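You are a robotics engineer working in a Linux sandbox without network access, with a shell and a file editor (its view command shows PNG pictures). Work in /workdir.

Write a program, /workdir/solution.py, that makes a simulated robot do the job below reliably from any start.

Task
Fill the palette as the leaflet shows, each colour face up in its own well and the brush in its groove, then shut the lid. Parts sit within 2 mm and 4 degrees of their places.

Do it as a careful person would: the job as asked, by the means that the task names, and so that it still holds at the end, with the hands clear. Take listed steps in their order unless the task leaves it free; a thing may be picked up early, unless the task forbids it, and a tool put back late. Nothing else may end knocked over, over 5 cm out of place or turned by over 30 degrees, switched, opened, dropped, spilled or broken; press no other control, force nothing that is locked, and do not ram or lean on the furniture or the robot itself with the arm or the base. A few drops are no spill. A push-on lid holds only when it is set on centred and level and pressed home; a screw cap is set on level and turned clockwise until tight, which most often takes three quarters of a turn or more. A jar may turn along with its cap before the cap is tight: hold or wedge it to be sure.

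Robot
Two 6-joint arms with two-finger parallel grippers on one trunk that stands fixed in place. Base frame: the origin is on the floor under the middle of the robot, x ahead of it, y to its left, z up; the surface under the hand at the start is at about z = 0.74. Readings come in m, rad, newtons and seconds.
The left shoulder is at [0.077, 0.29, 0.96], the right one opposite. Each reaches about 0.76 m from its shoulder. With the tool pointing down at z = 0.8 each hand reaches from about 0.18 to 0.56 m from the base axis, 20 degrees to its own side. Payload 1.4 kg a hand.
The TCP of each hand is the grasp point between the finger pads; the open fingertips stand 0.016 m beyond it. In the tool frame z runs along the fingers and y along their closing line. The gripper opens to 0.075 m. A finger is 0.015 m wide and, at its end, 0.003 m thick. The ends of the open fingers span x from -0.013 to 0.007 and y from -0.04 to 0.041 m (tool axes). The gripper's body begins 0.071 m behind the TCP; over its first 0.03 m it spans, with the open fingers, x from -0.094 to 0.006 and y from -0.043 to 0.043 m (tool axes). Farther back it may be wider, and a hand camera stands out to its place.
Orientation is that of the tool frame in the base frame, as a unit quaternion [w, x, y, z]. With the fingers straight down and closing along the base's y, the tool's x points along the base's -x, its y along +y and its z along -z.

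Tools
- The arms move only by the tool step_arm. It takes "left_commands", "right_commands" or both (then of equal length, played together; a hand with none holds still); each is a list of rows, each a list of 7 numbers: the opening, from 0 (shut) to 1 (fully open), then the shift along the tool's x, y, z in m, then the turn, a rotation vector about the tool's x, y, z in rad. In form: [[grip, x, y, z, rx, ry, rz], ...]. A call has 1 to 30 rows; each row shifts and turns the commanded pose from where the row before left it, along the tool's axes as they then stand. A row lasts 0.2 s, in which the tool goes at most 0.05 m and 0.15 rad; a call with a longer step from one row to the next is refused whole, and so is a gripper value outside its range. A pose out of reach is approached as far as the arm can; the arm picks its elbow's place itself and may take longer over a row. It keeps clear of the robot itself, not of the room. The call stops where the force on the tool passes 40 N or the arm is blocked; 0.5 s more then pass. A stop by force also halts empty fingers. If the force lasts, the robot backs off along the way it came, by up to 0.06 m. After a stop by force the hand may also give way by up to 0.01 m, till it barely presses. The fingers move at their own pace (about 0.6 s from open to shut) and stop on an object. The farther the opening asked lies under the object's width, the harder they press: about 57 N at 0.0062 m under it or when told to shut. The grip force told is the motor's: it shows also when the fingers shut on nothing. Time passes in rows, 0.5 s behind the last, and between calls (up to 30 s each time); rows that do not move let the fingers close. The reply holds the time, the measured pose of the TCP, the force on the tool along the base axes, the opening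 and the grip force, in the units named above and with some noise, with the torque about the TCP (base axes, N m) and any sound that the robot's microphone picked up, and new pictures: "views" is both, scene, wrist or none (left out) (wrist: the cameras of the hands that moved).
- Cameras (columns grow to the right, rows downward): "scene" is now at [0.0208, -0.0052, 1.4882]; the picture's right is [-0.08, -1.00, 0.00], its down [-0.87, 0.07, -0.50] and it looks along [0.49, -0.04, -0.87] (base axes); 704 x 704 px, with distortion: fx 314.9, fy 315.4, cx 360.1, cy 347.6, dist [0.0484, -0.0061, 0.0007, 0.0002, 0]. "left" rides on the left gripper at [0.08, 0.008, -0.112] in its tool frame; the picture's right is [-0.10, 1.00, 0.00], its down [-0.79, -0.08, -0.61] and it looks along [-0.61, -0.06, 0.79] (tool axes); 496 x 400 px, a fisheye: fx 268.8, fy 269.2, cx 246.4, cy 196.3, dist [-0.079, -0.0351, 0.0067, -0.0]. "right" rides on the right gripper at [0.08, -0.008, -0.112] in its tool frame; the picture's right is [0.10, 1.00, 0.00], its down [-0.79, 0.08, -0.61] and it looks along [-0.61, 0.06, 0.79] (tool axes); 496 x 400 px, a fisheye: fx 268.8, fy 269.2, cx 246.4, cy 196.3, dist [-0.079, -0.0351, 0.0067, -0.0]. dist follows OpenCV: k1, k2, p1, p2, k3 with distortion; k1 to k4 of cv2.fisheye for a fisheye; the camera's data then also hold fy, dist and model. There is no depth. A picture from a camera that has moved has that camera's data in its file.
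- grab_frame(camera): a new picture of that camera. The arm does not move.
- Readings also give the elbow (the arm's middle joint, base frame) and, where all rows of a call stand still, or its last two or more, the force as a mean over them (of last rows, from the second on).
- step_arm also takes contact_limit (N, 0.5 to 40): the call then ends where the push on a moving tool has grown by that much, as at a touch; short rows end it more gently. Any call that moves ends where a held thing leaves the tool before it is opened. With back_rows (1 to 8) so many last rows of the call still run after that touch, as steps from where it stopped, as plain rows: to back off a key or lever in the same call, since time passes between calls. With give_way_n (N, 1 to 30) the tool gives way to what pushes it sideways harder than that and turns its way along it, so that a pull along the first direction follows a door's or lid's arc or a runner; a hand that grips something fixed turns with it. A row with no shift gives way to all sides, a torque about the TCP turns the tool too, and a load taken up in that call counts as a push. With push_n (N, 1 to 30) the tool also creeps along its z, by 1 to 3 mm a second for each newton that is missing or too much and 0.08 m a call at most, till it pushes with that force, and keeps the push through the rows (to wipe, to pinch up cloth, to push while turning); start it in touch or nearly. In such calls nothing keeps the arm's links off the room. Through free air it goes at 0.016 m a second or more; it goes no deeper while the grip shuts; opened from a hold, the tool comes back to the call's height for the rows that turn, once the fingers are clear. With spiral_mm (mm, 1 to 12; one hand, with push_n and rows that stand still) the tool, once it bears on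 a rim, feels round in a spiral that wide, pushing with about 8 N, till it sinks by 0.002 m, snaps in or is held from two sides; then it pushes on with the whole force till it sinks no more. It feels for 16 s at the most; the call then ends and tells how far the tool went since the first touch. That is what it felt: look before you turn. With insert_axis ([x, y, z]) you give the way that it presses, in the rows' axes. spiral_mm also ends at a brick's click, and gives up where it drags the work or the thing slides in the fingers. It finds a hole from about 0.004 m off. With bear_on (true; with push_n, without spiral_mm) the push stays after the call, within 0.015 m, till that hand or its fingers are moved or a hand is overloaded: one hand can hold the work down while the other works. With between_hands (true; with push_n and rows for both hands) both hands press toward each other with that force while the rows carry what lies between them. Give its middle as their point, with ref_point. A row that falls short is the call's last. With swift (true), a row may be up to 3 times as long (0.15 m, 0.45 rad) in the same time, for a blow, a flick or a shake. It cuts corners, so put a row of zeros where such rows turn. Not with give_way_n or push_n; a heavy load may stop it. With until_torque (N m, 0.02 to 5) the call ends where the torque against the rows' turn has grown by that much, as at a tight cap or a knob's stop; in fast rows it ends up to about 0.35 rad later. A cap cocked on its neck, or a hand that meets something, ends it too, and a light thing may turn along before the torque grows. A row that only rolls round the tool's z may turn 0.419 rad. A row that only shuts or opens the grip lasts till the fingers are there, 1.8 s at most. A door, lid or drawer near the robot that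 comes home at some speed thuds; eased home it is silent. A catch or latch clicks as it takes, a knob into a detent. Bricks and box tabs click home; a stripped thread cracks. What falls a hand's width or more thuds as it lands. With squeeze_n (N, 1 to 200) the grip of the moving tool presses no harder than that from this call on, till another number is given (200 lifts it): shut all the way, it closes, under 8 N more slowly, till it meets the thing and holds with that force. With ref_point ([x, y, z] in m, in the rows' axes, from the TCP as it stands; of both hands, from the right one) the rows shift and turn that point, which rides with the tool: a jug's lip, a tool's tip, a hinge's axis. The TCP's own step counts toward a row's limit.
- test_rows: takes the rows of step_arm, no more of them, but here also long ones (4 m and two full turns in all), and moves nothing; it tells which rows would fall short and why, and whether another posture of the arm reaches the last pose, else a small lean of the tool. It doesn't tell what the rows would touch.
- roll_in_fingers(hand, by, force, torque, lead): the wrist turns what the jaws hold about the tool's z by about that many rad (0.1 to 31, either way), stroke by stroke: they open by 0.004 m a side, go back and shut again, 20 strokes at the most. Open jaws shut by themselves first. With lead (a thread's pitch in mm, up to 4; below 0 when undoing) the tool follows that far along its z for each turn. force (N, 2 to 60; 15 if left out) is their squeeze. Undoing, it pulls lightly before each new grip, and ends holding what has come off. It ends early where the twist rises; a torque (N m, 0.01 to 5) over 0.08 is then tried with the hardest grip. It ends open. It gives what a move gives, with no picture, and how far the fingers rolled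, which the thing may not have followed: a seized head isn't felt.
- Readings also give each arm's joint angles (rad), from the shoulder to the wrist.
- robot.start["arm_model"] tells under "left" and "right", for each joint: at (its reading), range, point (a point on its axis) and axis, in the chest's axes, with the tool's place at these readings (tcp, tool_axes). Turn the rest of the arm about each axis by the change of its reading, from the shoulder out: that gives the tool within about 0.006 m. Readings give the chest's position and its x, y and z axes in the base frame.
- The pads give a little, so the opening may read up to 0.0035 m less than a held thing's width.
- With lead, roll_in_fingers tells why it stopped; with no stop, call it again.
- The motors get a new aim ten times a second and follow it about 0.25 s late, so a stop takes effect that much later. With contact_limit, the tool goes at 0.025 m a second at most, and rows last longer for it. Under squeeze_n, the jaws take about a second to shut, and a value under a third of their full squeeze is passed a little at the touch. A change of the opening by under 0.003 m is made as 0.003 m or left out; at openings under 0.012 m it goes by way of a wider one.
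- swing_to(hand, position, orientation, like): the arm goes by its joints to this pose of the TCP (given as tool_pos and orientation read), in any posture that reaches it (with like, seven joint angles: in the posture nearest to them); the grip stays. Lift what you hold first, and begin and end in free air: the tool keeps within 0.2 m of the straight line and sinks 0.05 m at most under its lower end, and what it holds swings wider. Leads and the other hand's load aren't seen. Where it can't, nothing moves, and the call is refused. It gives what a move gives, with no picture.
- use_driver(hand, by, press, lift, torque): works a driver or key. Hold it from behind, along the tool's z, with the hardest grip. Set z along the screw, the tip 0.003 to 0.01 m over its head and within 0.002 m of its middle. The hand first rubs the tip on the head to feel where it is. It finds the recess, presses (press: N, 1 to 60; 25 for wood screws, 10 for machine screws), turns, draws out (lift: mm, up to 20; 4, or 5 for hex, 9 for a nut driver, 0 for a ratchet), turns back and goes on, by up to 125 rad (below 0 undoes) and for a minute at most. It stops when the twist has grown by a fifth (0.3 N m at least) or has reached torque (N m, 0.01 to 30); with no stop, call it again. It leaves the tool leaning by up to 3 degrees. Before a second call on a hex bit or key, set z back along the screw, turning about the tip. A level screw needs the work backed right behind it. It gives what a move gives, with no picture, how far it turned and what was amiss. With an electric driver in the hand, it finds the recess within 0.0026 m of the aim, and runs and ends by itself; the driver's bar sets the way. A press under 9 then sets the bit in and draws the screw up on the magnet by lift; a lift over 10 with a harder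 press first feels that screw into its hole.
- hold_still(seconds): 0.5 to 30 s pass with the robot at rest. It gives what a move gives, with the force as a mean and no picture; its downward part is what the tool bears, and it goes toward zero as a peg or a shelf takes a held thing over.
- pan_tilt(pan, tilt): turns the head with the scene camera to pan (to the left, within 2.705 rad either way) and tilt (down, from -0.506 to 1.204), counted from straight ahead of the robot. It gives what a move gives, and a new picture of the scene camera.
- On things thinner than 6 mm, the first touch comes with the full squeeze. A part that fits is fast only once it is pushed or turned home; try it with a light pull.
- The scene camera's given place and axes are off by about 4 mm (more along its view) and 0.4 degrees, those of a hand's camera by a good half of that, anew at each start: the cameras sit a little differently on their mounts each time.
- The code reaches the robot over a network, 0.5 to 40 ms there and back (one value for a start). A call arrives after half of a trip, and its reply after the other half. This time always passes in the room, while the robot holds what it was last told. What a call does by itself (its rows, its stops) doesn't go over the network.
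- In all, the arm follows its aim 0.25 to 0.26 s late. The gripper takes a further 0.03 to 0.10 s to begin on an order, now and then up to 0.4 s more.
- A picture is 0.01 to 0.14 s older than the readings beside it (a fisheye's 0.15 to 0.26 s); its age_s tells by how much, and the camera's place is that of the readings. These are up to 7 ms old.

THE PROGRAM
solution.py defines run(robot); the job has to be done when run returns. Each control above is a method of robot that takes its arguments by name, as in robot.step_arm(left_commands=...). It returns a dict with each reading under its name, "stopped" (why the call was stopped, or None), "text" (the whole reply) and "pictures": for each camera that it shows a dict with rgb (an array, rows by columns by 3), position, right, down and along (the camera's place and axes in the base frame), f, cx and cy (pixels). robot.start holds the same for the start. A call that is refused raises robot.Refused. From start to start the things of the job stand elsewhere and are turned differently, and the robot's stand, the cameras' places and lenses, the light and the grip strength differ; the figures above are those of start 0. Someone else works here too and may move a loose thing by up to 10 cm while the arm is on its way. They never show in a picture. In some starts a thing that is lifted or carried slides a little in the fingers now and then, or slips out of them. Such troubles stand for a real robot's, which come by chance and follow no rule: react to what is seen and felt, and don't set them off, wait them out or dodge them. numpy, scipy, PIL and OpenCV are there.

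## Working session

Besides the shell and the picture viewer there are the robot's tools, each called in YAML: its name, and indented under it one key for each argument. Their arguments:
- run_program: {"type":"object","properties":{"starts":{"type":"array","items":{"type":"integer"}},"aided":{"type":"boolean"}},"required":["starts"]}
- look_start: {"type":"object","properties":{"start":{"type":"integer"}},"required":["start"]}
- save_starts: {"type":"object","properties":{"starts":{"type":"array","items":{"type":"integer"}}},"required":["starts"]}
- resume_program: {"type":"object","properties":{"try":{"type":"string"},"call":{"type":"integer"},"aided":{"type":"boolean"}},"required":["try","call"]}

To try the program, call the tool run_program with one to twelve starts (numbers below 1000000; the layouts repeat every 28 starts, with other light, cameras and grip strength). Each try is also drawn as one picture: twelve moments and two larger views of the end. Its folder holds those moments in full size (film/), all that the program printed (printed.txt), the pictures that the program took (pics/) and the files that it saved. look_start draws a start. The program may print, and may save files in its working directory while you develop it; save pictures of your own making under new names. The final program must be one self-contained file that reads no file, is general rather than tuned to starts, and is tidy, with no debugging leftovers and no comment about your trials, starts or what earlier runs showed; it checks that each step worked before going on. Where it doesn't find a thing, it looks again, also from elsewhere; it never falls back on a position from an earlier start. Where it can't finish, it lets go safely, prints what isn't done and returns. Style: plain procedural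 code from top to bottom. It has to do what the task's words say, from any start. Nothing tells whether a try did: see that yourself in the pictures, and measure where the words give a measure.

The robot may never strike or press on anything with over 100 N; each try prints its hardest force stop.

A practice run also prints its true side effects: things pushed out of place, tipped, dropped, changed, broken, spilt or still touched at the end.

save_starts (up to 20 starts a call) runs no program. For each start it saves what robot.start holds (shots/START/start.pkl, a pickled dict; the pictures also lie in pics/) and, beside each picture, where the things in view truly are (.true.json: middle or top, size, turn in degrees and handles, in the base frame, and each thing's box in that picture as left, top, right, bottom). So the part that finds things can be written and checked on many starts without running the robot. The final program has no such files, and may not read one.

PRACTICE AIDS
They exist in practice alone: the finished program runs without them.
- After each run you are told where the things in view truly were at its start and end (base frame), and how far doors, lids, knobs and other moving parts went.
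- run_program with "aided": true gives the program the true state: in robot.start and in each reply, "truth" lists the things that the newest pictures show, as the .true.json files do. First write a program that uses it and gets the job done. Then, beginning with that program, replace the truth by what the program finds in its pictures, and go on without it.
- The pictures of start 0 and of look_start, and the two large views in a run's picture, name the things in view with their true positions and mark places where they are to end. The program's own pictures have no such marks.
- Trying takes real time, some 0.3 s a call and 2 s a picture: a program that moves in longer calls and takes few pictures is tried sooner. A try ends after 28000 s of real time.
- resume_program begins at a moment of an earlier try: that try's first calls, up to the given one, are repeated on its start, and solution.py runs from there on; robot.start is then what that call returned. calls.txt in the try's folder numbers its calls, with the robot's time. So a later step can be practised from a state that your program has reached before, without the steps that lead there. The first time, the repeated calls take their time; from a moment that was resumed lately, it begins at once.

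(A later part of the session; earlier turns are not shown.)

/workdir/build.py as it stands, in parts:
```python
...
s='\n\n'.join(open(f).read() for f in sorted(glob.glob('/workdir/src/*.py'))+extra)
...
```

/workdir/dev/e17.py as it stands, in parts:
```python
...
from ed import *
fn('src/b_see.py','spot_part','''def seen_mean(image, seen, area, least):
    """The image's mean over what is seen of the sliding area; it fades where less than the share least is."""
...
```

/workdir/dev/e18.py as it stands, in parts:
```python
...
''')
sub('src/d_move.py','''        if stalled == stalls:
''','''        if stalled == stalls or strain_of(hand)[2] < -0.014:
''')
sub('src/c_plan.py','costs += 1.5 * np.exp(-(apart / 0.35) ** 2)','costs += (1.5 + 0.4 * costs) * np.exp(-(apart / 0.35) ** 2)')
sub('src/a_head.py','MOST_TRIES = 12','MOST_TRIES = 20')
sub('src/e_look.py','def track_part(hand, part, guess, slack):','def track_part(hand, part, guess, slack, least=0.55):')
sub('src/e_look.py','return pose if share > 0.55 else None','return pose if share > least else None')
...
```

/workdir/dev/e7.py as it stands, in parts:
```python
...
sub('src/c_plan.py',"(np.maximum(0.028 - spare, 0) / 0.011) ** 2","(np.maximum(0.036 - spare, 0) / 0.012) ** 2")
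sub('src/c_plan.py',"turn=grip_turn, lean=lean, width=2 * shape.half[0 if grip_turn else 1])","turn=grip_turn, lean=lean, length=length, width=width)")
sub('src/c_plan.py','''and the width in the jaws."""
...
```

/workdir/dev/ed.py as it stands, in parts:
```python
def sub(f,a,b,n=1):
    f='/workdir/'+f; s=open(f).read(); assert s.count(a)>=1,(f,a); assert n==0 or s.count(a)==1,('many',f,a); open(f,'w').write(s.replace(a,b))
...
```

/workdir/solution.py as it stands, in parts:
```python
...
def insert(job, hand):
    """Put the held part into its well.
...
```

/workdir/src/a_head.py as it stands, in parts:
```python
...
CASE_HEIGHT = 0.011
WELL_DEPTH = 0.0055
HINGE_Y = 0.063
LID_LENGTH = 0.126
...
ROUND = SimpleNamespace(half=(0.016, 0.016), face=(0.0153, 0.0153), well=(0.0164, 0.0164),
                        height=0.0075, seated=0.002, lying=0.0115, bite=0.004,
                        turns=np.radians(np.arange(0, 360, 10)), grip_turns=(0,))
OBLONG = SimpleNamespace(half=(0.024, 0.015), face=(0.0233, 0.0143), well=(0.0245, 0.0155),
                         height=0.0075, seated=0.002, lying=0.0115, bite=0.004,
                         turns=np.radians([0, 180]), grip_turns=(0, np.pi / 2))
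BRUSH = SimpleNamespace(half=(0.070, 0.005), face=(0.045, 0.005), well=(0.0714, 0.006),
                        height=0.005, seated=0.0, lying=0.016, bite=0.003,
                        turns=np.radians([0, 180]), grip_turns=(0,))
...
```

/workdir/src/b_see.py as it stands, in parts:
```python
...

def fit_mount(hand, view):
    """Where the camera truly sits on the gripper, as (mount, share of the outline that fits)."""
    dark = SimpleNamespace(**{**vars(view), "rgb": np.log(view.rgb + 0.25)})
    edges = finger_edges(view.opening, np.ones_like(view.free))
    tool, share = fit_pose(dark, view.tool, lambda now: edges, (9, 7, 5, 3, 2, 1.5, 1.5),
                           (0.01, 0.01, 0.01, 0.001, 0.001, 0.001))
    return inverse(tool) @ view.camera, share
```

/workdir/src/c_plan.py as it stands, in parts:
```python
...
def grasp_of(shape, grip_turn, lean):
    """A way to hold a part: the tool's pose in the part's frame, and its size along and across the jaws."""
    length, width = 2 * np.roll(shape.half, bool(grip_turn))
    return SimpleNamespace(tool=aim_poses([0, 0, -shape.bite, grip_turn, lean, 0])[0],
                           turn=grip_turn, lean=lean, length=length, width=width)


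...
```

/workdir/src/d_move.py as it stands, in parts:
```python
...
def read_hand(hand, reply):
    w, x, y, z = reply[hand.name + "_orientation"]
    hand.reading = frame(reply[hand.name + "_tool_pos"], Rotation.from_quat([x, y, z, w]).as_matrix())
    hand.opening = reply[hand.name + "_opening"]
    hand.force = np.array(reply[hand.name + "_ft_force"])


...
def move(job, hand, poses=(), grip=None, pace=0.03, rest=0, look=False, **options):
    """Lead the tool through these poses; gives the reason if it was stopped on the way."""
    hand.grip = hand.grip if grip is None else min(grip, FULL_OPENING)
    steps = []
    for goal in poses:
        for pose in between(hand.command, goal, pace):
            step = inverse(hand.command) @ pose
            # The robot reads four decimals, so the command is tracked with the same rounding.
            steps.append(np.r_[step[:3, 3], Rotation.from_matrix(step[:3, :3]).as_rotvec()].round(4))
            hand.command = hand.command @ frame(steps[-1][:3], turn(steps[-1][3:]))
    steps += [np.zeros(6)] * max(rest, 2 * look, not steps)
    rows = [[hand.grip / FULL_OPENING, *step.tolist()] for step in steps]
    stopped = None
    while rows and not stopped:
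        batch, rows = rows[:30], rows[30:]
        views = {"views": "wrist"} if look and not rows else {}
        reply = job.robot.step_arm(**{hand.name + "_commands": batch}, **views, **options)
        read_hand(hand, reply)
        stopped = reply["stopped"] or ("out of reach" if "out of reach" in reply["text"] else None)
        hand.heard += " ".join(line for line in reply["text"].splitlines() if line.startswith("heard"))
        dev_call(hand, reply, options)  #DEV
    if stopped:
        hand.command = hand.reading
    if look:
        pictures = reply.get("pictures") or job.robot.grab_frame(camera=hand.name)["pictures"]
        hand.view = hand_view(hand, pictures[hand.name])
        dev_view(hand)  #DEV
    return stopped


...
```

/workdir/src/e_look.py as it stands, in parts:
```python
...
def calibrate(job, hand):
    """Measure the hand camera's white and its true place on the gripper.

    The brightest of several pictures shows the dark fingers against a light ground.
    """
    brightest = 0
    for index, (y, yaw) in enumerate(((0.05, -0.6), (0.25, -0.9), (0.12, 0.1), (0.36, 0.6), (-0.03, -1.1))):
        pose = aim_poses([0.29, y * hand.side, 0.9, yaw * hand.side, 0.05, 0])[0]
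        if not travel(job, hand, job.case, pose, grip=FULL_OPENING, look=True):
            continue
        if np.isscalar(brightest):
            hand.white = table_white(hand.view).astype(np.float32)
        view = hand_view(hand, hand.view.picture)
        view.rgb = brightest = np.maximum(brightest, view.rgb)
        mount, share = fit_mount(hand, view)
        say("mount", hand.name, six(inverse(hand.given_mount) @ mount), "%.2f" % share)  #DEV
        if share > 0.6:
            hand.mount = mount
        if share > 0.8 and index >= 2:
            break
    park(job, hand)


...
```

```bash
cd /workdir && python - <<'E'
import ast,re,collections
src=open('solution.py').read(); T=ast.parse(src)
loads=collections.Counter(n.id for n in ast.walk(T) if isinstance(n,ast.Name) and isinstance(n.ctx,ast.Load))
top=set()
for n in T.body:
    if isinstance(n,ast.FunctionDef): top.add(n.name)
    if isinstance(n,ast.Assign): top|={m.id for t in n.targets for m in ast.walk(t) if isinstance(m,ast.Name)}
    if isinstance(n,(ast.Import,ast.ImportFrom)): top|={a.asname or a.name for a in n.names}
print('unused top',[t for t in top if not loads[t]])
import builtins
for f in T.body:
    if isinstance(f,ast.FunctionDef):
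        st={n.id for n in ast.walk(f) if isinstance(n,ast.Name) and isinstance(n.ctx,ast.Store)}|{a.arg for n in ast.walk(f) if isinstance(n,ast.arguments) for a in n.args+([n.kwarg] if n.kwarg else [])}|{n.name for n in ast.walk(f) if isinstance(n,ast.FunctionDef) and n is not f}
        ld={n.id for n in ast.walk(f) if isinstance(n,ast.Name) and isinstance(n.ctx,ast.Load)}
        if st-ld-{'_'}: print('unused in',f.name,st-ld-{'_'})
        if ld-st-top-set(dir(builtins)): print('UNDEFINED in',f.name,ld-st-top-set(dir(builtins)))
at_store={n.attr for n in ast.walk(T) if isinstance(n,ast.Attribute) and isinstance(n.ctx,ast.Store)}|{k.arg for n in ast.walk(T) if isinstance(n,ast.Call) and getattr(n.func,'id','')=='SimpleNamespace' for k in n.keywords}
at_load={n.attr for n in ast.walk(T) if isinstance(n,ast.Attribute) and isinstance(n.ctx,ast.Load)}
print('attrs never read',at_store-at_load)
L=src.split('\n')
for i,l in enumerate(L):
    if l.startswith('def ') and not (L[i-1]=='' and (L[i-2]=='' or L[i-2].startswith('#'))): print('spacing',i+1,l)
print([ (i+1,len(l)) for i,l in enumerate(L) if len(l)>120])
E
grep -n "Refused\|try:\|except" solution.py; sed -n '/^def transfer/,$p' solution.py | tail -95
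```

```text
unused top ['run', 'WELL_DEPTH']
unused in fit_mount {'hand', 'now'}
attrs never read {None, 'force', 'length'}
[]
def transfer(job, part, search):
    """One go at bringing the part into its well, or at least to a better place for that."""
    bring_within_reach(job)
    found = survey(job, part)
    if search or not found:
        found = note_place(job, part, find_part_from_hands(job, part)) or found
    if found and part.shape is BRUSH and part.loose:
        check_seat(job, None, part)
        found = not part.placed and survey(job, part)
    plan = plan_transfer(job, part) if found else None
    if plan is None:
        return
    hand, grasp, stop_over = plan
    if take(job, hand, part, grasp) and not stop_over:
        insert(job, hand)
    if still_held(hand):
        set_down(job, hand)


# ---------------------------------------------------------------- the lid

def shut_lid(job):
    """Lead the lid down from behind and press it till its catch clicks."""
    if not survey(job):
        return False
    case = job.case
    cost, aims, hand = best_lid_push(job, case)
    behind = shifted(aim_poses(aims[0])[0], 0.025 * case.pose[:3, 1])
    if not (np.isfinite(cost) and travel(job, hand, case, stand_off(hand, case, behind, 0, 0.05), grip=0)):
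        return False
    job.scene = head_view(job.robot.grab_frame(camera="scene")["pictures"]["scene"])
    now = find_case_from_head(job)
    if now is not None and not close_to(now, case.pose, 0.015, 0.1):
        return False
    hand.heard = ""
    move(job, hand, [behind], pace=0.008)
    move(job, hand, aim_poses(aims[:-2]), pace=0.008)
    down = SimpleNamespace(pose=case.pose, lid=0.0)
    presses = np.array([[*carry(case.pose, [x, -0.045, 0.025]), aims[-1, 3], lean, 0]
                        for x in np.arange(-0.06, 0.061, 0.02) for lean in np.radians(np.arange(0, 41, 5))])
    costs = awkwardness(hand, down, aim_poses(presses), 0)
    costs += 20 * abs(carry(inverse(case.pose), presses[:, :3])[:, 0])
    move(job, hand, aim_poses(presses[costs.argmin()]), pace=0.01)
    for _ in range(30):
        if move(job, hand, [shifted(hand.command, -0.004 * UP)], rest=2) or "click" in hand.heard:
            break
    back_off(job, hand, down)
    if "click" in hand.heard:
        job.case = down
    return job.case is down


# ---------------------------------------------------------------- the job

def fill(job):
    """Bring the parts into their wells in the leaflet's order; tells whether all are in."""
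    for part in job.parts:
        for go in range(MOST_TRIES):
            if not part.placed:
                transfer(job, part, search=go % 5 == 4)
        if not part.placed:
            return False
    return True


def run(robot):
    parts = [SimpleNamespace(name=name, shape=shape, well=well, colour=colour, pose=None,
                             placed=False, loose=False, failed=[], missed=[], set_downs=0)
             for name, (shape, well, colour) in LEAFLET.items()]
    hands = [new_hand(robot.start, "left", 1), new_hand(robot.start, "right", -1)]
    job = SimpleNamespace(robot=robot, hands=hands, parts=parts, scene=None,
                          case=None, case_score=0, in_reach=None, pulled=False)
    if not survey(job):
        print("Nothing is done: the palette was not found.")
        return
    for hand in hands:
        calibrate(job, hand)
    filled = fill(job)
    if filled and survey(job):
        for part in parts:
            if well_is_empty(job, part):
                part.placed, part.loose = False, True
        filled = fill(job)
    shut = filled and any(shut_lid(job) for _ in range(3))
    for hand in hands:
        park(job, hand)
    if not shut:
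        print("Not done:", ", ".join([part.name for part in parts if not part.placed] + ["shutting the lid"]))
```

```bash
cd /workdir && cat > dev/e19.py <<'E'
import sys; sys.path.insert(0,'dev')
from ed import *
sub('src/a_head.py','WELL_DEPTH = 0.0055\n','')
sub('src/b_see.py','def fit_mount(hand, view):','def fit_mount(view):')
sub('src/b_see.py','lambda now: edges, (9,','lambda _: edges, (9,')
sub('src/e_look.py','fit_mount(hand, view)','fit_mount(view)')
sub('src/d_move.py','''reply[hand.name + "_ft_force"])
''','''reply[hand.name + "_ft_force"])  #DEV
''')
sub('src/c_plan.py','''the tool's pose in the part's frame, and its size along and across the jaws."""
    length, width = 2 * np.roll(shape.half, bool(grip_turn))
''','''the tool's pose in the part's frame, and the part's width between the jaws."""
''')
sub('src/c_plan.py','turn=grip_turn, lean=lean, length=length, width=width)','turn=grip_turn, lean=lean, width=2 * shape.half[0 if grip_turn else 1])')
sub('src/d_move.py','''        reply = job.robot.step_arm(**{hand.name + "_commands": batch}, **views, **options)
''','''        try:
            reply = job.robot.step_arm(**{hand.name + "_commands": batch}, **views, **options)
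        except job.robot.Refused:
            reply, stopped = {}, "refused"
            break
''')
E
python dev/e19.py && python - <<'E'
import sys; sys.path.insert(0,'/workdir/dev')
from show import *
print([(grasp_of(s,t,0).width, 2*np.roll(s.half,bool(t))[1]) for s in (ROUND,OBLONG,BRUSH) for t in s.grip_turns])
E
cp -r src old/src_028; python build.py final && cp solution.py old/final_029.py; grep -n -i "#.*\(start\|trial\|earlier\|run \)" solution.py; grep -n "open(\|import " solution.py
```

```text
[(0.032, np.float64(0.032)), (0.03, np.float64(0.03)), (0.048, np.float64(0.048)), (0.01, np.float64(0.01))]
1726 lines
7:from types import SimpleNamespace
9:import cv2
10:import numpy as np
11:from scipy.sparse.csgraph import dijkstra
12:from scipy.spatial.transform import Rotation
```

run_program:
  starts: [200,201,202,203,204,205,206,207,208,209,210,211]

```text
start 200: the program ran to its end; ended at 1142 s after 896 calls; force stops 0; side effects: none; picture: runs/029_start200/film.png
truly, at the start (base frame, m): palette case middle [0.549, -0.081, 0.745], turned -82.0 degrees; round colour pan middle [0.471, 0.254, 0.748], turned -86.0 degrees; round colour pan middle [0.554, -0.337, 0.748], turned -90.0 degrees; round colour pan middle [0.543, 0.19, 0.748], turned -86.0 degrees; round colour pan middle [0.48, 0.118, 0.748], turned -86.0 degrees; round colour pan middle [0.476, 0.186, 0.748], turned -86.0 degrees; round colour pan middle [0.539, 0.258, 0.748], turned -86.0 degrees; round colour pan middle [0.558, -0.254, 0.748], turned -109.0 degrees; round colour pan middle [0.548, 0.123, 0.748], turned -86.0 degrees; oblong powder pan middle [0.485, -0.44, 0.748], turned -90.0 degrees; oblong powder pan middle [0.554, -0.425, 0.748],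 turned -90.0 degrees; double-ended brush middle [0.484, -0.312, 0.756], turned -90.0 degrees; pan and brush tray middle [0.52, -0.355, 0.748], turned -90.0 degrees; palette lid middle [0.639, -0.068, 0.81], turned to 108.7 degrees (shut 0.0, open 108.0); face cloth middle [0.546, 0.416, 0.758], its own corners [[0.644, 0.504, 0.756], [0.455, 0.505, 0.747], [0.446, 0.353, 0.747], [0.644, 0.326, 0.751]], 39% lying open; face cloth tray middle [0.545, 0.415, 0.76], turned -90.0 degrees
truly, at the end (base frame, m): palette case middle [0.509, -0.086, 0.745], turned -82.0 degrees; round colour pan middle [0.53, 0.01, 0.75], turned -35.0 degrees; round colour pan middle [0.537, -0.031, 0.75], turned -69.0 degrees; round colour pan middle [0.542, -0.07, 0.75], turned 42.0 degrees; round colour pan middle [0.548, -0.109, 0.75], turned -115.0 degrees; round colour pan middle [0.491, 0.004, 0.75], turned -146.0 degrees; round colour pan middle [0.497, -0.036, 0.75], turned 136.0 degrees; round colour pan middle [0.502, -0.075, 0.75], turned -95.0 degrees; round colour pan middle [0.509, -0.115, 0.75], turned 111.0 degrees; oblong powder pan middle [0.555, -0.162, 0.75], turned -82.0 degrees; oblong powder pan middle [0.517, -0.169, 0.75], turned 98.0 degrees; double-ended brush middle [0.468, -0.092, 0.751], turned -83.0 degrees; face cloth middle [0.546, 0.416, 0.758], its own corners [[0.644, 0.504, 0.756], [0.455, 0.505, 0.747], [0.446, 0.353, 0.747], [0.644, 0.326, 0.751]], 39% lying open; pan and brush tray middle [0.52, -0.355, 0.748], turned -90.0 degrees; face cloth tray middle [0.545, 0.415, 0.76], turned -90.0 degrees; pressed pan tray middle [0.51, 0.188, 0.745], turned -86.0 degrees
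truly, parts that move: palette lid turns from 0 (shut) to 108 (open) degrees: 108.7 at the start, -0 to 110 on the way, -0 at the end

start 201: the program ran to its end; ended at 942 s after 759 calls; force stops 0; side effects: none; picture: runs/029_start201/film.png
truly, at the start (base frame, m): palette case middle [0.416, -0.126, 0.745], turned -142.0 degrees; round colour pan middle [0.44, 0.206, 0.748], turned -93.0 degrees; round colour pan middle [0.506, -0.397, 0.748], turned -90.0 degrees; round colour pan middle [0.505, 0.135, 0.748], turned -93.0 degrees; round colour pan middle [0.433, 0.07, 0.748], turned -93.0 degrees; round colour pan middle [0.437, 0.138, 0.748], turned -93.0 degrees; round colour pan middle [0.508, 0.203, 0.748], turned -93.0 degrees; round colour pan middle [0.506, -0.33, 0.748], turned -90.0 degrees; round colour pan middle [0.501, 0.067, 0.748], turned -93.0 degrees; oblong powder pan middle [0.437, -0.5, 0.748], turned -90.0 degrees; oblong powder pan middle [0.506, -0.485, 0.748], turned -90.0 degrees; double-ended brush middle [0.436, -0.372, 0.756], turned -90.0 degrees; palette lid middle [0.472, -0.198, 0.81], turned to 108.7 degrees (shut 0.0, open 108.0); face cloth middle [0.496, 0.366, 0.758], its own corners [[0.594, 0.454, 0.756], [0.405, 0.455, 0.747], [0.396, 0.303, 0.747], [0.594, 0.276, 0.751]], 39% lying open; face cloth tray middle [0.495, 0.365, 0.76], turned -90.0 degrees; pan and brush tray middle [0.472, -0.415, 0.748], turned -90.0 degrees
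truly, at the end (base frame, m): palette case middle [0.416, -0.126, 0.745], turned -142.0 degrees; round colour pan middle [0.509, -0.098, 0.75], turned 79.0 degrees; round colour pan middle [0.477, -0.123, 0.75], turned 124.0 degrees; round colour pan middle [0.446, -0.147, 0.75], turned -132.0 degrees; round colour pan middle [0.414, -0.172, 0.75], turned -141.0 degrees; round colour pan middle [0.485, -0.066, 0.75], turned -129.0 degrees; round colour pan middle [0.452, -0.091, 0.75], turned -67.0 degrees; round colour pan middle [0.422, -0.116, 0.75], turned 47.0 degrees; round colour pan middle [0.389, -0.14, 0.75], turned 95.0 degrees; oblong powder pan middle [0.372, -0.205, 0.75], turned -143.0 degrees; oblong powder pan middle [0.348, -0.174, 0.75], turned 38.0 degrees; double-ended brush middle [0.391, -0.092, 0.751], turned 38.0 degrees; pan and brush tray middle [0.472, -0.415, 0.748], turned -90.0 degrees; face cloth middle [0.496, 0.366, 0.758], its own corners [[0.594, 0.454, 0.756], [0.405, 0.455, 0.747], [0.396, 0.303, 0.747], [0.594, 0.276, 0.751]], 39% lying open; face cloth tray middle [0.495, 0.365, 0.76], turned -90.0 degrees; palette lid middle [0.414, -0.125, 0.759], turned to -0.0 degrees (shut 0.0, open 108.0)
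truly, parts that move: palette lid turns from 0 (shut) to 108 (open) degrees: 108.7 at the start, -0 to 109.3 on the way, -0 at the end

start 202: the program ran to its end; ended at 824 s after 713 calls; force stops 0; side effects: none; picture: runs/029_start202/film.png
truly, at the start (base frame, m): palette case middle [0.451, 0.071, 0.745], turned -78.0 degrees; round colour pan middle [0.417, 0.387, 0.748], turned -89.0 degrees; round colour pan middle [0.494, -0.195, 0.748], turned -86.0 degrees; round colour pan middle [0.486, 0.32, 0.748], turned -89.0 degrees; round colour pan middle [0.419, 0.251, 0.748], turned -89.0 degrees; round colour pan middle [0.418, 0.319, 0.748], turned -89.0 degrees; round colour pan middle [0.485, 0.388, 0.748], turned -89.0 degrees; round colour pan middle [0.49, -0.128, 0.748], turned -86.0 degrees; round colour pan middle [0.487, 0.252, 0.748], turned -89.0 degrees; oblong powder pan middle [0.432, -0.302, 0.748], turned -86.0 degrees; oblong powder pan middle [0.5, -0.282, 0.748], turned -86.0 degrees; double-ended brush middle [0.423, -0.174, 0.756], turned -86.0 degrees; pressed pan tray middle [0.452, 0.319, 0.745], turned -89.0 degrees; palette lid middle [0.54, 0.09, 0.81], turned to 108.7 degrees (shut 0.0, open 108.0); pan and brush tray middle [0.461, -0.215, 0.748], turned -86.0 degrees; face cloth middle [0.496, 0.566, 0.758], its own corners [[0.594, 0.654, 0.756], [0.405, 0.655, 0.747], [0.396, 0.503, 0.747], [0.594, 0.476, 0.751]], 39% lying open
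truly, at the end (base frame, m): palette case middle [0.451, 0.071, 0.745], turned -78.0 degrees; round colour pan middle [0.467, 0.167, 0.75], turned 145.0 degrees; round colour pan middle [0.475, 0.129, 0.75], turned -69.0 degrees; round colour pan middle [0.483, 0.09, 0.75], turned -74.0 degrees; round colour pan middle [0.492, 0.05, 0.75], turned -75.0 degrees; round colour pan middle [0.427, 0.159, 0.75], turned 158.0 degrees; round colour pan middle [0.436, 0.12, 0.75], turned -163.0 degrees; round colour pan middle [0.444, 0.081, 0.75], turned -71.0 degrees; round colour pan middle [0.452, 0.042, 0.75], turned 89.0 degrees; oblong powder pan middle [0.502, -0.003, 0.75], turned -78.0 degrees; oblong powder pan middle [0.464, -0.012, 0.75], turned 102.0 degrees; double-ended brush middle [0.41, 0.063, 0.751], turned -79.0 degrees; pressed pan tray middle [0.452, 0.319, 0.745], turned -89.0 degrees; face cloth middle [0.496, 0.566, 0.758], its own corners [[0.594, 0.654, 0.756], [0.405, 0.655, 0.747], [0.396, 0.503, 0.747], [0.594, 0.476, 0.751]], 39% lying open; face cloth tray middle [0.495, 0.565, 0.76], turned -90.0 degrees; pan and brush tray middle [0.462, -0.215, 0.748], turned -86.0 degrees
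truly, parts that move: palette lid turns from 0 (shut) to 108 (open) degrees: 108.7 at the start, -0 to 109.2 on the way, -0 at the end

start 203: the program ran to its end; ended at 841 s after 716 calls; force stops 0; side effects: none; picture: runs/029_start203/film.png
truly, at the start (base frame, m): palette case middle [0.482, -0.014, 0.745], turned -85.0 degrees; round colour pan middle [0.418, 0.309, 0.748], turned -86.0 degrees; round colour pan middle [0.492, -0.306, 0.748], turned -85.0 degrees; round colour pan middle [0.491, 0.246, 0.748], turned -86.0 degrees; round colour pan middle [0.428, 0.173, 0.748], turned -86.0 degrees; round colour pan middle [0.423, 0.241, 0.748], turned -86.0 degrees; round colour pan middle [0.486, 0.314, 0.748], turned -86.0 degrees; round colour pan middle [0.45, -0.228, 0.748], turned 96.0 degrees; round colour pan middle [0.496, 0.178, 0.748], turned -86.0 degrees; oblong powder pan middle [0.433, -0.415, 0.748], turned -85.0 degrees; oblong powder pan middle [0.5, -0.393, 0.748], turned -85.0 degrees; double-ended brush middle [0.42, -0.287, 0.756], turned -85.0 degrees; pressed pan tray middle [0.457, 0.244, 0.745], turned -86.0 degrees; palette lid middle [0.572, -0.006, 0.81], turned to 108.4 degrees (shut 0.0, open 108.0); pan and brush tray middle [0.46, -0.327, 0.748], turned -85.0 degrees; face cloth middle [0.496, 0.466, 0.758], its own corners [[0.594, 0.554, 0.756], [0.405, 0.555, 0.747], [0.396, 0.403, 0.747], [0.594, 0.376, 0.751]], 39% lying open
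truly, at the end (base frame, m): palette case middle [0.482, -0.014, 0.745], turned -85.0 degrees; round colour pan middle [0.509, 0.08, 0.75], turned 160.0 degrees; round colour pan middle [0.512, 0.039, 0.75], turned -72.0 degrees; round colour pan middle [0.516, 0.001, 0.75], turned -76.0 degrees; round colour pan middle [0.519, -0.04, 0.75], turned -118.0 degrees; round colour pan middle [0.469, 0.077, 0.75], turned 150.0 degrees; round colour pan middle [0.473, 0.037, 0.75], turned 143.0 degrees; round colour pan middle [0.476, -0.003, 0.75], turned -98.0 degrees; round colour pan middle [0.479, -0.043, 0.75], turned -88.0 degrees; oblong powder pan middle [0.523, -0.093, 0.75], turned -85.0 degrees; oblong powder pan middle [0.484, -0.097, 0.75], turned 94.0 degrees; double-ended brush middle [0.44, -0.019, 0.751], turned -86.0 degrees; face cloth middle [0.496, 0.466, 0.758], its own corners [[0.594, 0.554, 0.756], [0.405, 0.555, 0.747], [0.396, 0.403, 0.747], [0.594, 0.376, 0.751]], 39% lying open; face cloth tray middle [0.495, 0.465, 0.76], turned -90.0 degrees; pan and brush tray middle [0.459, -0.327, 0.748], turned -85.0 degrees; pressed pan tray middle [0.457, 0.244, 0.745], turned -86.0 degrees
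truly, parts that move: palette lid turns from 0 (shut) to 108 (open) degrees: 108.4 at the start, -0 to 108.9 on the way, -0 at the end

start 204: the program ran to its end; ended at 3346 s after 2812 calls; force stops 0; side effects: none; picture: runs/029_start204/film.png
truly, at the start (base frame, m): palette case middle [0.466, 0.033, 0.745], turned -17.0 degrees; round colour pan middle [0.41, 0.397, 0.748], turned -86.0 degrees; round colour pan middle [0.5, -0.201, 0.748], turned -86.0 degrees; round colour pan middle [0.482, 0.334, 0.748], turned -86.0 degrees; round colour pan middle [0.419, 0.262, 0.748], turned -86.0 degrees; round colour pan middle [0.414, 0.33, 0.748], turned -86.0 degrees; round colour pan middle [0.478, 0.402, 0.748], turned -86.0 degrees; round colour pan middle [0.495, -0.134, 0.748], turned -86.0 degrees; round colour pan middle [0.486, 0.266, 0.748], turned -86.0 degrees; oblong powder pan middle [0.437, -0.308, 0.748], turned -86.0 degrees; oblong powder pan middle [0.505, -0.288, 0.748], turned -86.0 degrees; double-ended brush middle [0.428, -0.18, 0.756], turned -86.0 degrees; palette lid middle [0.492, 0.12, 0.81], turned to 108.7 degrees (shut 0.0, open 108.0); pressed pan tray middle [0.448, 0.332, 0.745], turned -86.0 degrees; pan and brush tray middle [0.467, -0.221, 0.748], turned -86.0 degrees; face cloth middle [0.496, 0.566, 0.758], its own corners [[0.594, 0.654, 0.756], [0.405, 0.655, 0.747], [0.396, 0.503, 0.747], [0.594, 0.476, 0.751]], 39% lying open
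truly, at the end (base frame, m): palette case middle [0.562, 0.021, 0.745], turned -17.0 degrees; round colour pan middle [0.41, 0.397, 0.748], turned -86.0 degrees; round colour pan middle [0.5, -0.201, 0.748], turned -86.0 degrees; round colour pan middle [0.356, -0.025, 0.744], turned -59.0 degrees; round colour pan middle [0.6, 0.046, 0.75], turned 26.0 degrees; round colour pan middle [0.414, 0.329, 0.748], turned -86.0 degrees; round colour pan middle [0.478, 0.402, 0.748], turned -86.0 degrees; round colour pan middle [0.495, -0.134, 0.748], turned -86.0 degrees; round colour pan middle [0.486, 0.266, 0.748], turned -86.0 degrees; oblong powder pan middle [0.437, -0.308, 0.748], turned -86.0 degrees; oblong powder pan middle [0.505, -0.288, 0.748], turned -86.0 degrees; double-ended brush middle [0.428, -0.18, 0.756], turned -86.0 degrees; pressed pan tray middle [0.448, 0.332, 0.745], turned -86.0 degrees; face cloth middle [0.496, 0.566, 0.758], its own corners [[0.594, 0.654, 0.756], [0.405, 0.655, 0.747], [0.396, 0.503, 0.747], [0.594, 0.476, 0.751]], 39% lying open; face cloth tray middle [0.495, 0.565, 0.76], turned -90.0 degrees; pan and brush tray middle [0.467, -0.221, 0.748], turned -86.0 degrees
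truly, parts that move: palette lid turns from 0 (shut) to 108 (open) degrees: 108.7 at the start, 1.9 to 109.7 on the way, 2.5 at the end
Not done: red, orange, pink, brown, blue, teal, green, yellow, cream, brush, shutting the lid

start 205: the program ran to its end; ended at 956 s after 785 calls; force stops 0; side effects: none; picture: runs/029_start205/film.png
truly, at the start (base frame, m): palette case middle [0.523, -0.091, 0.745], turned -143.0 degrees; round colour pan middle [0.419, 0.251, 0.748], turned -95.0 degrees; round colour pan middle [0.503, -0.349, 0.748], turned -89.0 degrees; round colour pan middle [0.48, 0.178, 0.748], turned -95.0 degrees; round colour pan middle [0.406, 0.116, 0.748], turned -95.0 degrees; round colour pan middle [0.413, 0.184, 0.748], turned -95.0 degrees; round colour pan middle [0.486, 0.245, 0.748], turned -95.0 degrees; round colour pan middle [0.502, -0.282, 0.748], turned -89.0 degrees; round colour pan middle [0.474, 0.11, 0.748], turned -95.0 degrees; oblong powder pan middle [0.436, -0.453, 0.748], turned -89.0 degrees; oblong powder pan middle [0.505, -0.437, 0.748], turned -89.0 degrees; double-ended brush middle [0.433, -0.325, 0.756], turned -89.0 degrees; palette lid middle [0.578, -0.164, 0.81], turned to 108.7 degrees (shut 0.0, open 108.0); pan and brush tray middle [0.469, -0.367, 0.748], turned -89.0 degrees; face cloth middle [0.496, 0.416, 0.758], its own corners [[0.594, 0.504, 0.756], [0.405, 0.505, 0.747], [0.396, 0.353, 0.747], [0.594, 0.326, 0.751]], 39% lying open; face cloth tray middle [0.495, 0.415, 0.76], turned -90.0 degrees
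truly, at the end (base frame, m): palette case middle [0.523, -0.091, 0.745], turned -143.0 degrees; round colour pan middle [0.617, -0.064, 0.75], turned -172.0 degrees; round colour pan middle [0.584, -0.089, 0.75], turned -132.0 degrees; round colour pan middle [0.553, -0.113, 0.75], turned -41.0 degrees; round colour pan middle [0.521, -0.137, 0.75], turned -156.0 degrees; round colour pan middle [0.593, -0.032, 0.75], turned -122.0 degrees; round colour pan middle [0.561, -0.057, 0.75], turned -88.0 degrees; round colour pan middle [0.529, -0.08, 0.75], turned 84.0 degrees; round colour pan middle [0.498, -0.104, 0.75], turned -63.0 degrees; oblong powder pan middle [0.478, -0.169, 0.75], turned -143.0 degrees; oblong powder pan middle [0.454, -0.138, 0.75], turned 37.0 degrees; double-ended brush middle [0.499, -0.057, 0.751], turned 37.0 degrees; face cloth middle [0.496, 0.416, 0.758], its own corners [[0.594, 0.504, 0.756], [0.405, 0.505, 0.747], [0.396, 0.353, 0.747], [0.594, 0.326, 0.751]], 39% lying open; pan and brush tray middle [0.469, -0.367, 0.748], turned -89.0 degrees; face cloth tray middle [0.495, 0.415, 0.76], turned -90.0 degrees; pressed pan tray middle [0.446, 0.181, 0.745], turned -95.0 degrees
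truly, parts that move: palette lid turns from 0 (shut) to 108 (open) degrees: 108.7 at the start, -0 to 109.3 on the way, -0 at the end

start 206: the program ran to its end; ended at 1436 s after 1089 calls; force stops 0; side effects: none; picture: runs/029_start206/film.png
truly, at the start (base frame, m): palette case middle [0.478, 0.019, 0.745], turned 1.0 degrees; round colour pan middle [0.468, 0.354, 0.748], turned -88.0 degrees; round colour pan middle [0.548, -0.24, 0.748], turned -88.0 degrees; round colour pan middle [0.537, 0.288, 0.748], turned -88.0 degrees; round colour pan middle [0.471, 0.218, 0.748], turned -88.0 degrees; round colour pan middle [0.469, 0.286, 0.748], turned -88.0 degrees; round colour pan middle [0.535, 0.356, 0.748], turned -88.0 degrees; round colour pan middle [0.526, -0.182, 0.748], turned 167.0 degrees; round colour pan middle [0.539, 0.22, 0.748], turned -88.0 degrees; oblong powder pan middle [0.482, -0.345, 0.748], turned -88.0 degrees; oblong powder pan middle [0.55, -0.328, 0.748], turned -88.0 degrees; double-ended brush middle [0.477, -0.217, 0.756], turned -88.0 degrees; pan and brush tray middle [0.514, -0.259, 0.748], turned -88.0 degrees; face cloth middle [0.546, 0.516, 0.758], its own corners [[0.644, 0.604, 0.756], [0.455, 0.605, 0.747], [0.446, 0.453, 0.747], [0.644, 0.426, 0.751]], 39% lying open; face cloth tray middle [0.545, 0.515, 0.76], turned -90.0 degrees; pressed pan tray middle [0.503, 0.287, 0.745], turned -88.0 degrees
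truly, at the end (base frame, m): palette case middle [0.512, 0.041, 0.745], turned 12.0 degrees; round colour pan middle [0.415, 0.057, 0.75], turned -119.0 degrees; round colour pan middle [0.454, 0.065, 0.75], turned 76.0 degrees; round colour pan middle [0.494, 0.073, 0.75], turned -149.0 degrees; round colour pan middle [0.533, 0.082, 0.75], turned -84.0 degrees; round colour pan middle [0.423, 0.017, 0.75], turned -86.0 degrees; round colour pan middle [0.463, 0.026, 0.75], turned -123.0 degrees; round colour pan middle [0.503, 0.034, 0.75], turned -58.0 degrees; round colour pan middle [0.541, 0.043, 0.75], turned -99.0 degrees; oblong powder pan middle [0.585, 0.094, 0.75], turned -168.0 degrees; oblong powder pan middle [0.594, 0.054, 0.75], turned 12.0 degrees; double-ended brush middle [0.52, 0.0, 0.751], turned -167.0 degrees; face cloth middle [0.546, 0.516, 0.758], its own corners [[0.644, 0.604, 0.756], [0.455, 0.605, 0.747], [0.446, 0.453, 0.747], [0.644, 0.426, 0.751]], 39% lying open; face cloth tray middle [0.545, 0.515, 0.76], turned -90.0 degrees; pressed pan tray middle [0.503, 0.287, 0.745], turned -88.0 degrees; pan and brush tray middle [0.515, -0.259, 0.748], turned -88.0 degrees
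truly, parts that move: palette lid turns from 0 (shut) to 108 (open) degrees: 108.7 at the start, -0 to 110 on the way, -0 at the end

start 207: the program ran to its end; ended at 1055 s after 877 calls; force stops 0; side effects: none; picture: runs/029_start207/film.png
truly, at the start (base frame, m): palette case middle [0.541, 0.064, 0.745], turned -41.0 degrees; round colour pan middle [0.431, 0.414, 0.748], turned -95.0 degrees; round colour pan middle [0.504, -0.187, 0.748], turned -90.0 degrees; round colour pan middle [0.492, 0.34, 0.748], turned -95.0 degrees; round colour pan middle [0.418, 0.279, 0.748], turned -95.0 degrees; round colour pan middle [0.424, 0.347, 0.748], turned -95.0 degrees; round colour pan middle [0.499, 0.408, 0.748], turned -95.0 degrees; round colour pan middle [0.504, -0.12, 0.748], turned -90.0 degrees; round colour pan middle [0.486, 0.272, 0.748], turned -95.0 degrees; oblong powder pan middle [0.435, -0.29, 0.748], turned -90.0 degrees; oblong powder pan middle [0.504, -0.275, 0.748], turned -90.0 degrees; double-ended brush middle [0.434, -0.162, 0.756], turned -90.0 degrees; pressed pan tray middle [0.458, 0.343, 0.745], turned -95.0 degrees; pan and brush tray middle [0.47, -0.205, 0.748], turned -90.0 degrees; palette lid middle [0.601, 0.133, 0.81], turned to 108.7 degrees (shut 0.0, open 108.0); face cloth middle [0.496, 0.566, 0.758], its own corners [[0.594, 0.654, 0.756], [0.405, 0.655, 0.747], [0.396, 0.503, 0.747], [0.594, 0.476, 0.751]], 39% lying open
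truly, at the end (base frame, m): palette case middle [0.5, 0.061, 0.745], turned -41.0 degrees; round colour pan middle [0.454, 0.148, 0.75], turned -177.0 degrees; round colour pan middle [0.485, 0.121, 0.75], turned 16.0 degrees; round colour pan middle [0.514, 0.096, 0.75], turned 82.0 degrees; round colour pan middle [0.545, 0.069, 0.75], turned -78.0 degrees; round colour pan middle [0.428, 0.118, 0.75], turned -148.0 degrees; round colour pan middle [0.458, 0.091, 0.75], turned 141.0 degrees; round colour pan middle [0.488, 0.065, 0.75], turned 116.0 degrees; round colour pan middle [0.518, 0.038, 0.75], turned -178.0 degrees; oblong powder pan middle [0.585, 0.034, 0.75], turned -41.0 degrees; oblong powder pan middle [0.559, 0.004, 0.75], turned -41.0 degrees; double-ended brush middle [0.473, 0.03, 0.751], turned -41.0 degrees; pressed pan tray middle [0.459, 0.343, 0.745], turned -95.0 degrees; face cloth middle [0.496, 0.566, 0.758], its own corners [[0.594, 0.654, 0.756], [0.405, 0.655, 0.747], [0.396, 0.503, 0.747], [0.594, 0.476, 0.751]], 39% lying open; face cloth tray middle [0.495, 0.565, 0.76], turned -90.0 degrees; pan and brush tray middle [0.47, -0.205, 0.748], turned -90.0 degrees
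truly, parts that move: palette lid turns from 0 (shut) to 108 (open) degrees: 108.7 at the start, -0 to 110 on the way, -0 at the end

start 208: the program ran to its end; ended at 1083 s after 883 calls; force stops 0; side effects: none; picture: runs/029_start208/film.png
truly, at the start (base frame, m): palette case middle [0.511, -0.012, 0.745], turned -23.0 degrees; round colour pan middle [0.431, 0.279, 0.748], turned -92.0 degrees; round colour pan middle [0.504, -0.287, 0.748], turned -90.0 degrees; round colour pan middle [0.497, 0.209, 0.748], turned -92.0 degrees; round colour pan middle [0.428, 0.143, 0.748], turned -92.0 degrees; round colour pan middle [0.429, 0.211, 0.748], turned -92.0 degrees; round colour pan middle [0.499, 0.277, 0.748], turned -92.0 degrees; round colour pan middle [0.488, -0.237, 0.748], turned 117.0 degrees; round colour pan middle [0.496, 0.142, 0.748], turned -92.0 degrees; oblong powder pan middle [0.435, -0.39, 0.748], turned -90.0 degrees; oblong powder pan middle [0.504, -0.375, 0.748], turned -90.0 degrees; double-ended brush middle [0.434, -0.262, 0.756], turned -90.0 degrees; pressed pan tray middle [0.463, 0.21, 0.745], turned -92.0 degrees; palette lid middle [0.547, 0.071, 0.81], turned to 108.7 degrees (shut 0.0, open 108.0); pan and brush tray middle [0.47, -0.305, 0.748], turned -90.0 degrees; face cloth middle [0.496, 0.466, 0.758], its own corners [[0.594, 0.554, 0.756], [0.405, 0.555, 0.747], [0.396, 0.403, 0.747], [0.594, 0.376, 0.751]], 39% lying open
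truly, at the end (base frame, m): palette case middle [0.48, -0.019, 0.745], turned -28.0 degrees; round colour pan middle [0.415, 0.055, 0.75], turned 159.0 degrees; round colour pan middle [0.45, 0.036, 0.75], turned -17.0 degrees; round colour pan middle [0.486, 0.017, 0.75], turned -170.0 degrees; round colour pan middle [0.521, -0.001, 0.75], turned 76.0 degrees; round colour pan middle [0.398, 0.018, 0.75], turned -135.0 degrees; round colour pan middle [0.432, 0.0, 0.75], turned 179.0 degrees; round colour pan middle [0.467, -0.018, 0.75], turned 116.0 degrees; round colour pan middle [0.504, -0.037, 0.75], turned -160.0 degrees; oblong powder pan middle [0.569, -0.027, 0.75], turned -28.0 degrees; oblong powder pan middle [0.551, -0.062, 0.75], turned -28.0 degrees; double-ended brush middle [0.462, -0.057, 0.751], turned 152.0 degrees; face cloth middle [0.496, 0.466, 0.758], its own corners [[0.594, 0.554, 0.756], [0.405, 0.555, 0.747], [0.396, 0.403, 0.747], [0.594, 0.376, 0.751]], 39% lying open; face cloth tray middle [0.495, 0.465, 0.76], turned -90.0 degrees; pan and brush tray middle [0.47, -0.305, 0.748], turned -90.0 degrees; pressed pan tray middle [0.463, 0.21, 0.745], turned -92.0 degrees
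truly, parts that move: palette lid turns from 0 (shut) to 108 (open) degrees: 108.7 at the start, -0 to 110 on the way, -0 at the end

start 209: the program ran to its end; ended at 1149 s after 964 calls; force stops 1, the hardest at 40 N; side effects: none; picture: runs/029_start209/film.png
truly, at the start (base frame, m): palette case middle [0.587, -0.06, 0.745], turned 176.0 degrees; round colour pan middle [0.48, 0.247, 0.748], turned -93.0 degrees; round colour pan middle [0.537, -0.34, 0.748], turned -85.0 degrees; round colour pan middle [0.544, 0.176, 0.748], turned -93.0 degrees; round colour pan middle [0.473, 0.112, 0.748], turned -93.0 degrees; round colour pan middle [0.477, 0.18, 0.748], turned -93.0 degrees; round colour pan middle [0.548, 0.244, 0.748], turned -93.0 degrees; round colour pan middle [0.519, -0.265, 0.748], turned -16.0 degrees; round colour pan middle [0.541, 0.109, 0.748], turned -93.0 degrees; oblong powder pan middle [0.478, -0.449, 0.748], turned -85.0 degrees; oblong powder pan middle [0.545, -0.428, 0.748], turned -85.0 degrees; double-ended brush middle [0.465, -0.322, 0.756], turned -85.0 degrees; palette lid middle [0.58, -0.151, 0.81], turned to 108.7 degrees (shut 0.0, open 108.0); face cloth middle [0.546, 0.416, 0.758], its own corners [[0.644, 0.504, 0.756], [0.455, 0.505, 0.747], [0.446, 0.353, 0.747], [0.644, 0.326, 0.751]], 39% lying open; face cloth tray middle [0.545, 0.415, 0.76], turned -90.0 degrees; pan and brush tray middle [0.505, -0.361, 0.748], turned -85.0 degrees
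truly, at the end (base frame, m): palette case middle [0.546, -0.064, 0.745], turned 176.0 degrees; round colour pan middle [0.634, -0.107, 0.75], turned -72.0 degrees; round colour pan middle [0.594, -0.103, 0.75], turned -88.0 degrees; round colour pan middle [0.555, -0.101, 0.75], turned 15.0 degrees; round colour pan middle [0.515, -0.097, 0.75], turned -177.0 degrees; round colour pan middle [0.638, -0.067, 0.75], turned -101.0 degrees; round colour pan middle [0.598, -0.063, 0.75], turned 11.0 degrees; round colour pan middle [0.558, -0.06, 0.75], turned 12.0 degrees; round colour pan middle [0.518, -0.057, 0.75], turned -61.0 degrees; oblong powder pan middle [0.462, -0.093, 0.75], turned -4.0 degrees; oblong powder pan middle [0.464, -0.054, 0.75], turned -4.0 degrees; double-ended brush middle [0.549, -0.023, 0.751], turned 176.0 degrees; pan and brush tray middle [0.505, -0.361, 0.748], turned -85.0 degrees; face cloth middle [0.546, 0.416, 0.758], its own corners [[0.644, 0.504, 0.756], [0.455, 0.505, 0.747], [0.446, 0.353, 0.747], [0.644, 0.326, 0.751]], 39% lying open; face cloth tray middle [0.545, 0.415, 0.76], turned -90.0 degrees; pressed pan tray middle [0.51, 0.178, 0.745], turned -93.0 degrees
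truly, parts that move: palette lid turns from 0 (shut) to 108 (open) degrees: 108.7 at the start, -0 to 110 on the way, -0 at the end

start 210: the program ran to its end; ended at 796 s after 664 calls; force stops 0; side effects: none; picture: runs/029_start210/film.png
truly, at the start (base frame, m): palette case middle [0.449, -0.025, 0.745], turned -115.0 degrees; round colour pan middle [0.436, 0.298, 0.748], turned -90.0 degrees; round colour pan middle [0.504, -0.287, 0.748], turned -90.0 degrees; round colour pan middle [0.504, 0.23, 0.748], turned -90.0 degrees; round colour pan middle [0.436, 0.162, 0.748], turned -90.0 degrees; round colour pan middle [0.436, 0.23, 0.748], turned -90.0 degrees; round colour pan middle [0.504, 0.298, 0.748], turned -90.0 degrees; round colour pan middle [0.504, -0.22, 0.748], turned -90.0 degrees; round colour pan middle [0.504, 0.162, 0.748], turned -90.0 degrees; oblong powder pan middle [0.435, -0.39, 0.748], turned -90.0 degrees; oblong powder pan middle [0.504, -0.375, 0.748], turned -90.0 degrees; double-ended brush middle [0.434, -0.262, 0.756], turned -90.0 degrees; palette lid middle [0.532, -0.064, 0.81], turned to 108.7 degrees (shut 0.0, open 108.0); face cloth middle [0.496, 0.466, 0.758], its own corners [[0.594, 0.554, 0.756], [0.405, 0.555, 0.747], [0.396, 0.403, 0.747], [0.594, 0.376, 0.751]], 39% lying open; pan and brush tray middle [0.47, -0.305, 0.748], turned -90.0 degrees; face cloth tray middle [0.495, 0.465, 0.76], turned -90.0 degrees
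truly, at the end (base frame, m): palette case middle [0.45, -0.026, 0.745], turned -115.0 degrees; round colour pan middle [0.52, 0.042, 0.75], turned -110.0 degrees; round colour pan middle [0.503, 0.006, 0.75], turned -103.0 degrees; round colour pan middle [0.487, -0.03, 0.75], turned -107.0 degrees; round colour pan middle [0.47, -0.067, 0.75], turned -138.0 degrees; round colour pan middle [0.484, 0.059, 0.75], turned 134.0 degrees; round colour pan middle [0.467, 0.022, 0.75], turned 151.0 degrees; round colour pan middle [0.451, -0.014, 0.75], turned 43.0 degrees; round colour pan middle [0.433, -0.049, 0.75], turned -121.0 degrees; oblong powder pan middle [0.447, -0.115, 0.75], turned -115.0 degrees; oblong powder pan middle [0.412, -0.099, 0.75], turned 65.0 degrees; double-ended brush middle [0.413, -0.007, 0.751], turned 65.0 degrees; face cloth middle [0.496, 0.466, 0.758], its own corners [[0.594, 0.554, 0.756], [0.405, 0.555, 0.747], [0.396, 0.403, 0.747], [0.594, 0.376, 0.751]], 39% lying open; face cloth tray middle [0.495, 0.465, 0.76], turned -90.0 degrees; pan and brush tray middle [0.47, -0.305, 0.748], turned -90.0 degrees; pressed pan tray middle [0.47, 0.23, 0.745], turned -90.0 degrees
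truly, parts that move: palette lid turns from 0 (shut) to 108 (open) degrees: 108.7 at the start, -0 to 109.3 on the way, -0 at the end

start 211: the program ran to its end; ended at 1025 s after 820 calls; force stops 0; side effects: none; picture: runs/029_start211/film.png
truly, at the start (base frame, m): palette case middle [0.446, -0.165, 0.745], turned -170.0 degrees; round colour pan middle [0.429, 0.212, 0.748], turned -99.0 degrees; round colour pan middle [0.51, -0.39, 0.748], turned -92.0 degrees; round colour pan middle [0.487, 0.135, 0.748], turned -99.0 degrees; round colour pan middle [0.409, 0.078, 0.748], turned -99.0 degrees; round colour pan middle [0.419, 0.145, 0.748], turned -99.0 degrees; round colour pan middle [0.497, 0.202, 0.748], turned -99.0 degrees; round colour pan middle [0.495, -0.319, 0.748], turned 18.0 degrees; round colour pan middle [0.477, 0.068, 0.748], turned -99.0 degrees; oblong powder pan middle [0.438, -0.491, 0.748], turned -92.0 degrees; oblong powder pan middle [0.507, -0.478, 0.748], turned -92.0 degrees; double-ended brush middle [0.44, -0.363, 0.756], turned -92.0 degrees; palette lid middle [0.462, -0.255, 0.81], turned to 108.7 degrees (shut 0.0, open 108.0); face cloth middle [0.496, 0.366, 0.758], its own corners [[0.594, 0.454, 0.756], [0.405, 0.455, 0.747], [0.396, 0.303, 0.747], [0.594, 0.276, 0.751]], 39% lying open; face cloth tray middle [0.495, 0.365, 0.76], turned -90.0 degrees; pan and brush tray middle [0.475, -0.407, 0.748], turned -92.0 degrees
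truly, at the end (base frame, m): palette case middle [0.446, -0.166, 0.745], turned -169.0 degrees; round colour pan middle [0.542, -0.184, 0.75], turned -59.0 degrees; round colour pan middle [0.503, -0.191, 0.75], turned 80.0 degrees; round colour pan middle [0.463, -0.199, 0.75], turned -28.0 degrees; round colour pan middle [0.424, -0.206, 0.75], turned 57.0 degrees; round colour pan middle [0.535, -0.145, 0.75], turned -170.0 degrees; round colour pan middle [0.496, -0.152, 0.75], turned 100.0 degrees; round colour pan middle [0.456, -0.159, 0.75], turned 167.0 degrees; round colour pan middle [0.417, -0.167, 0.75], turned -108.0 degrees; oblong powder pan middle [0.371, -0.216, 0.75], turned 10.0 degrees; oblong powder pan middle [0.363, -0.177, 0.75], turned -169.0 degrees; double-ended brush middle [0.44, -0.123, 0.751], turned -169.0 degrees; pan and brush tray middle [0.475, -0.407, 0.748], turned -92.0 degrees; face cloth middle [0.496, 0.366, 0.758], its own corners [[0.594, 0.454, 0.756], [0.405, 0.455, 0.747], [0.396, 0.303, 0.747], [0.594, 0.276, 0.751]], 39% lying open; face cloth tray middle [0.495, 0.365, 0.76], turned -90.0 degrees; palette lid middle [0.446, -0.164, 0.759], turned to -0.0 degrees (shut 0.0, open 108.0)
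truly, parts that move: palette lid turns from 0 (shut) to 108 (open) degrees: 108.7 at the start, -0 to 109 on the way, -0 at the end
```

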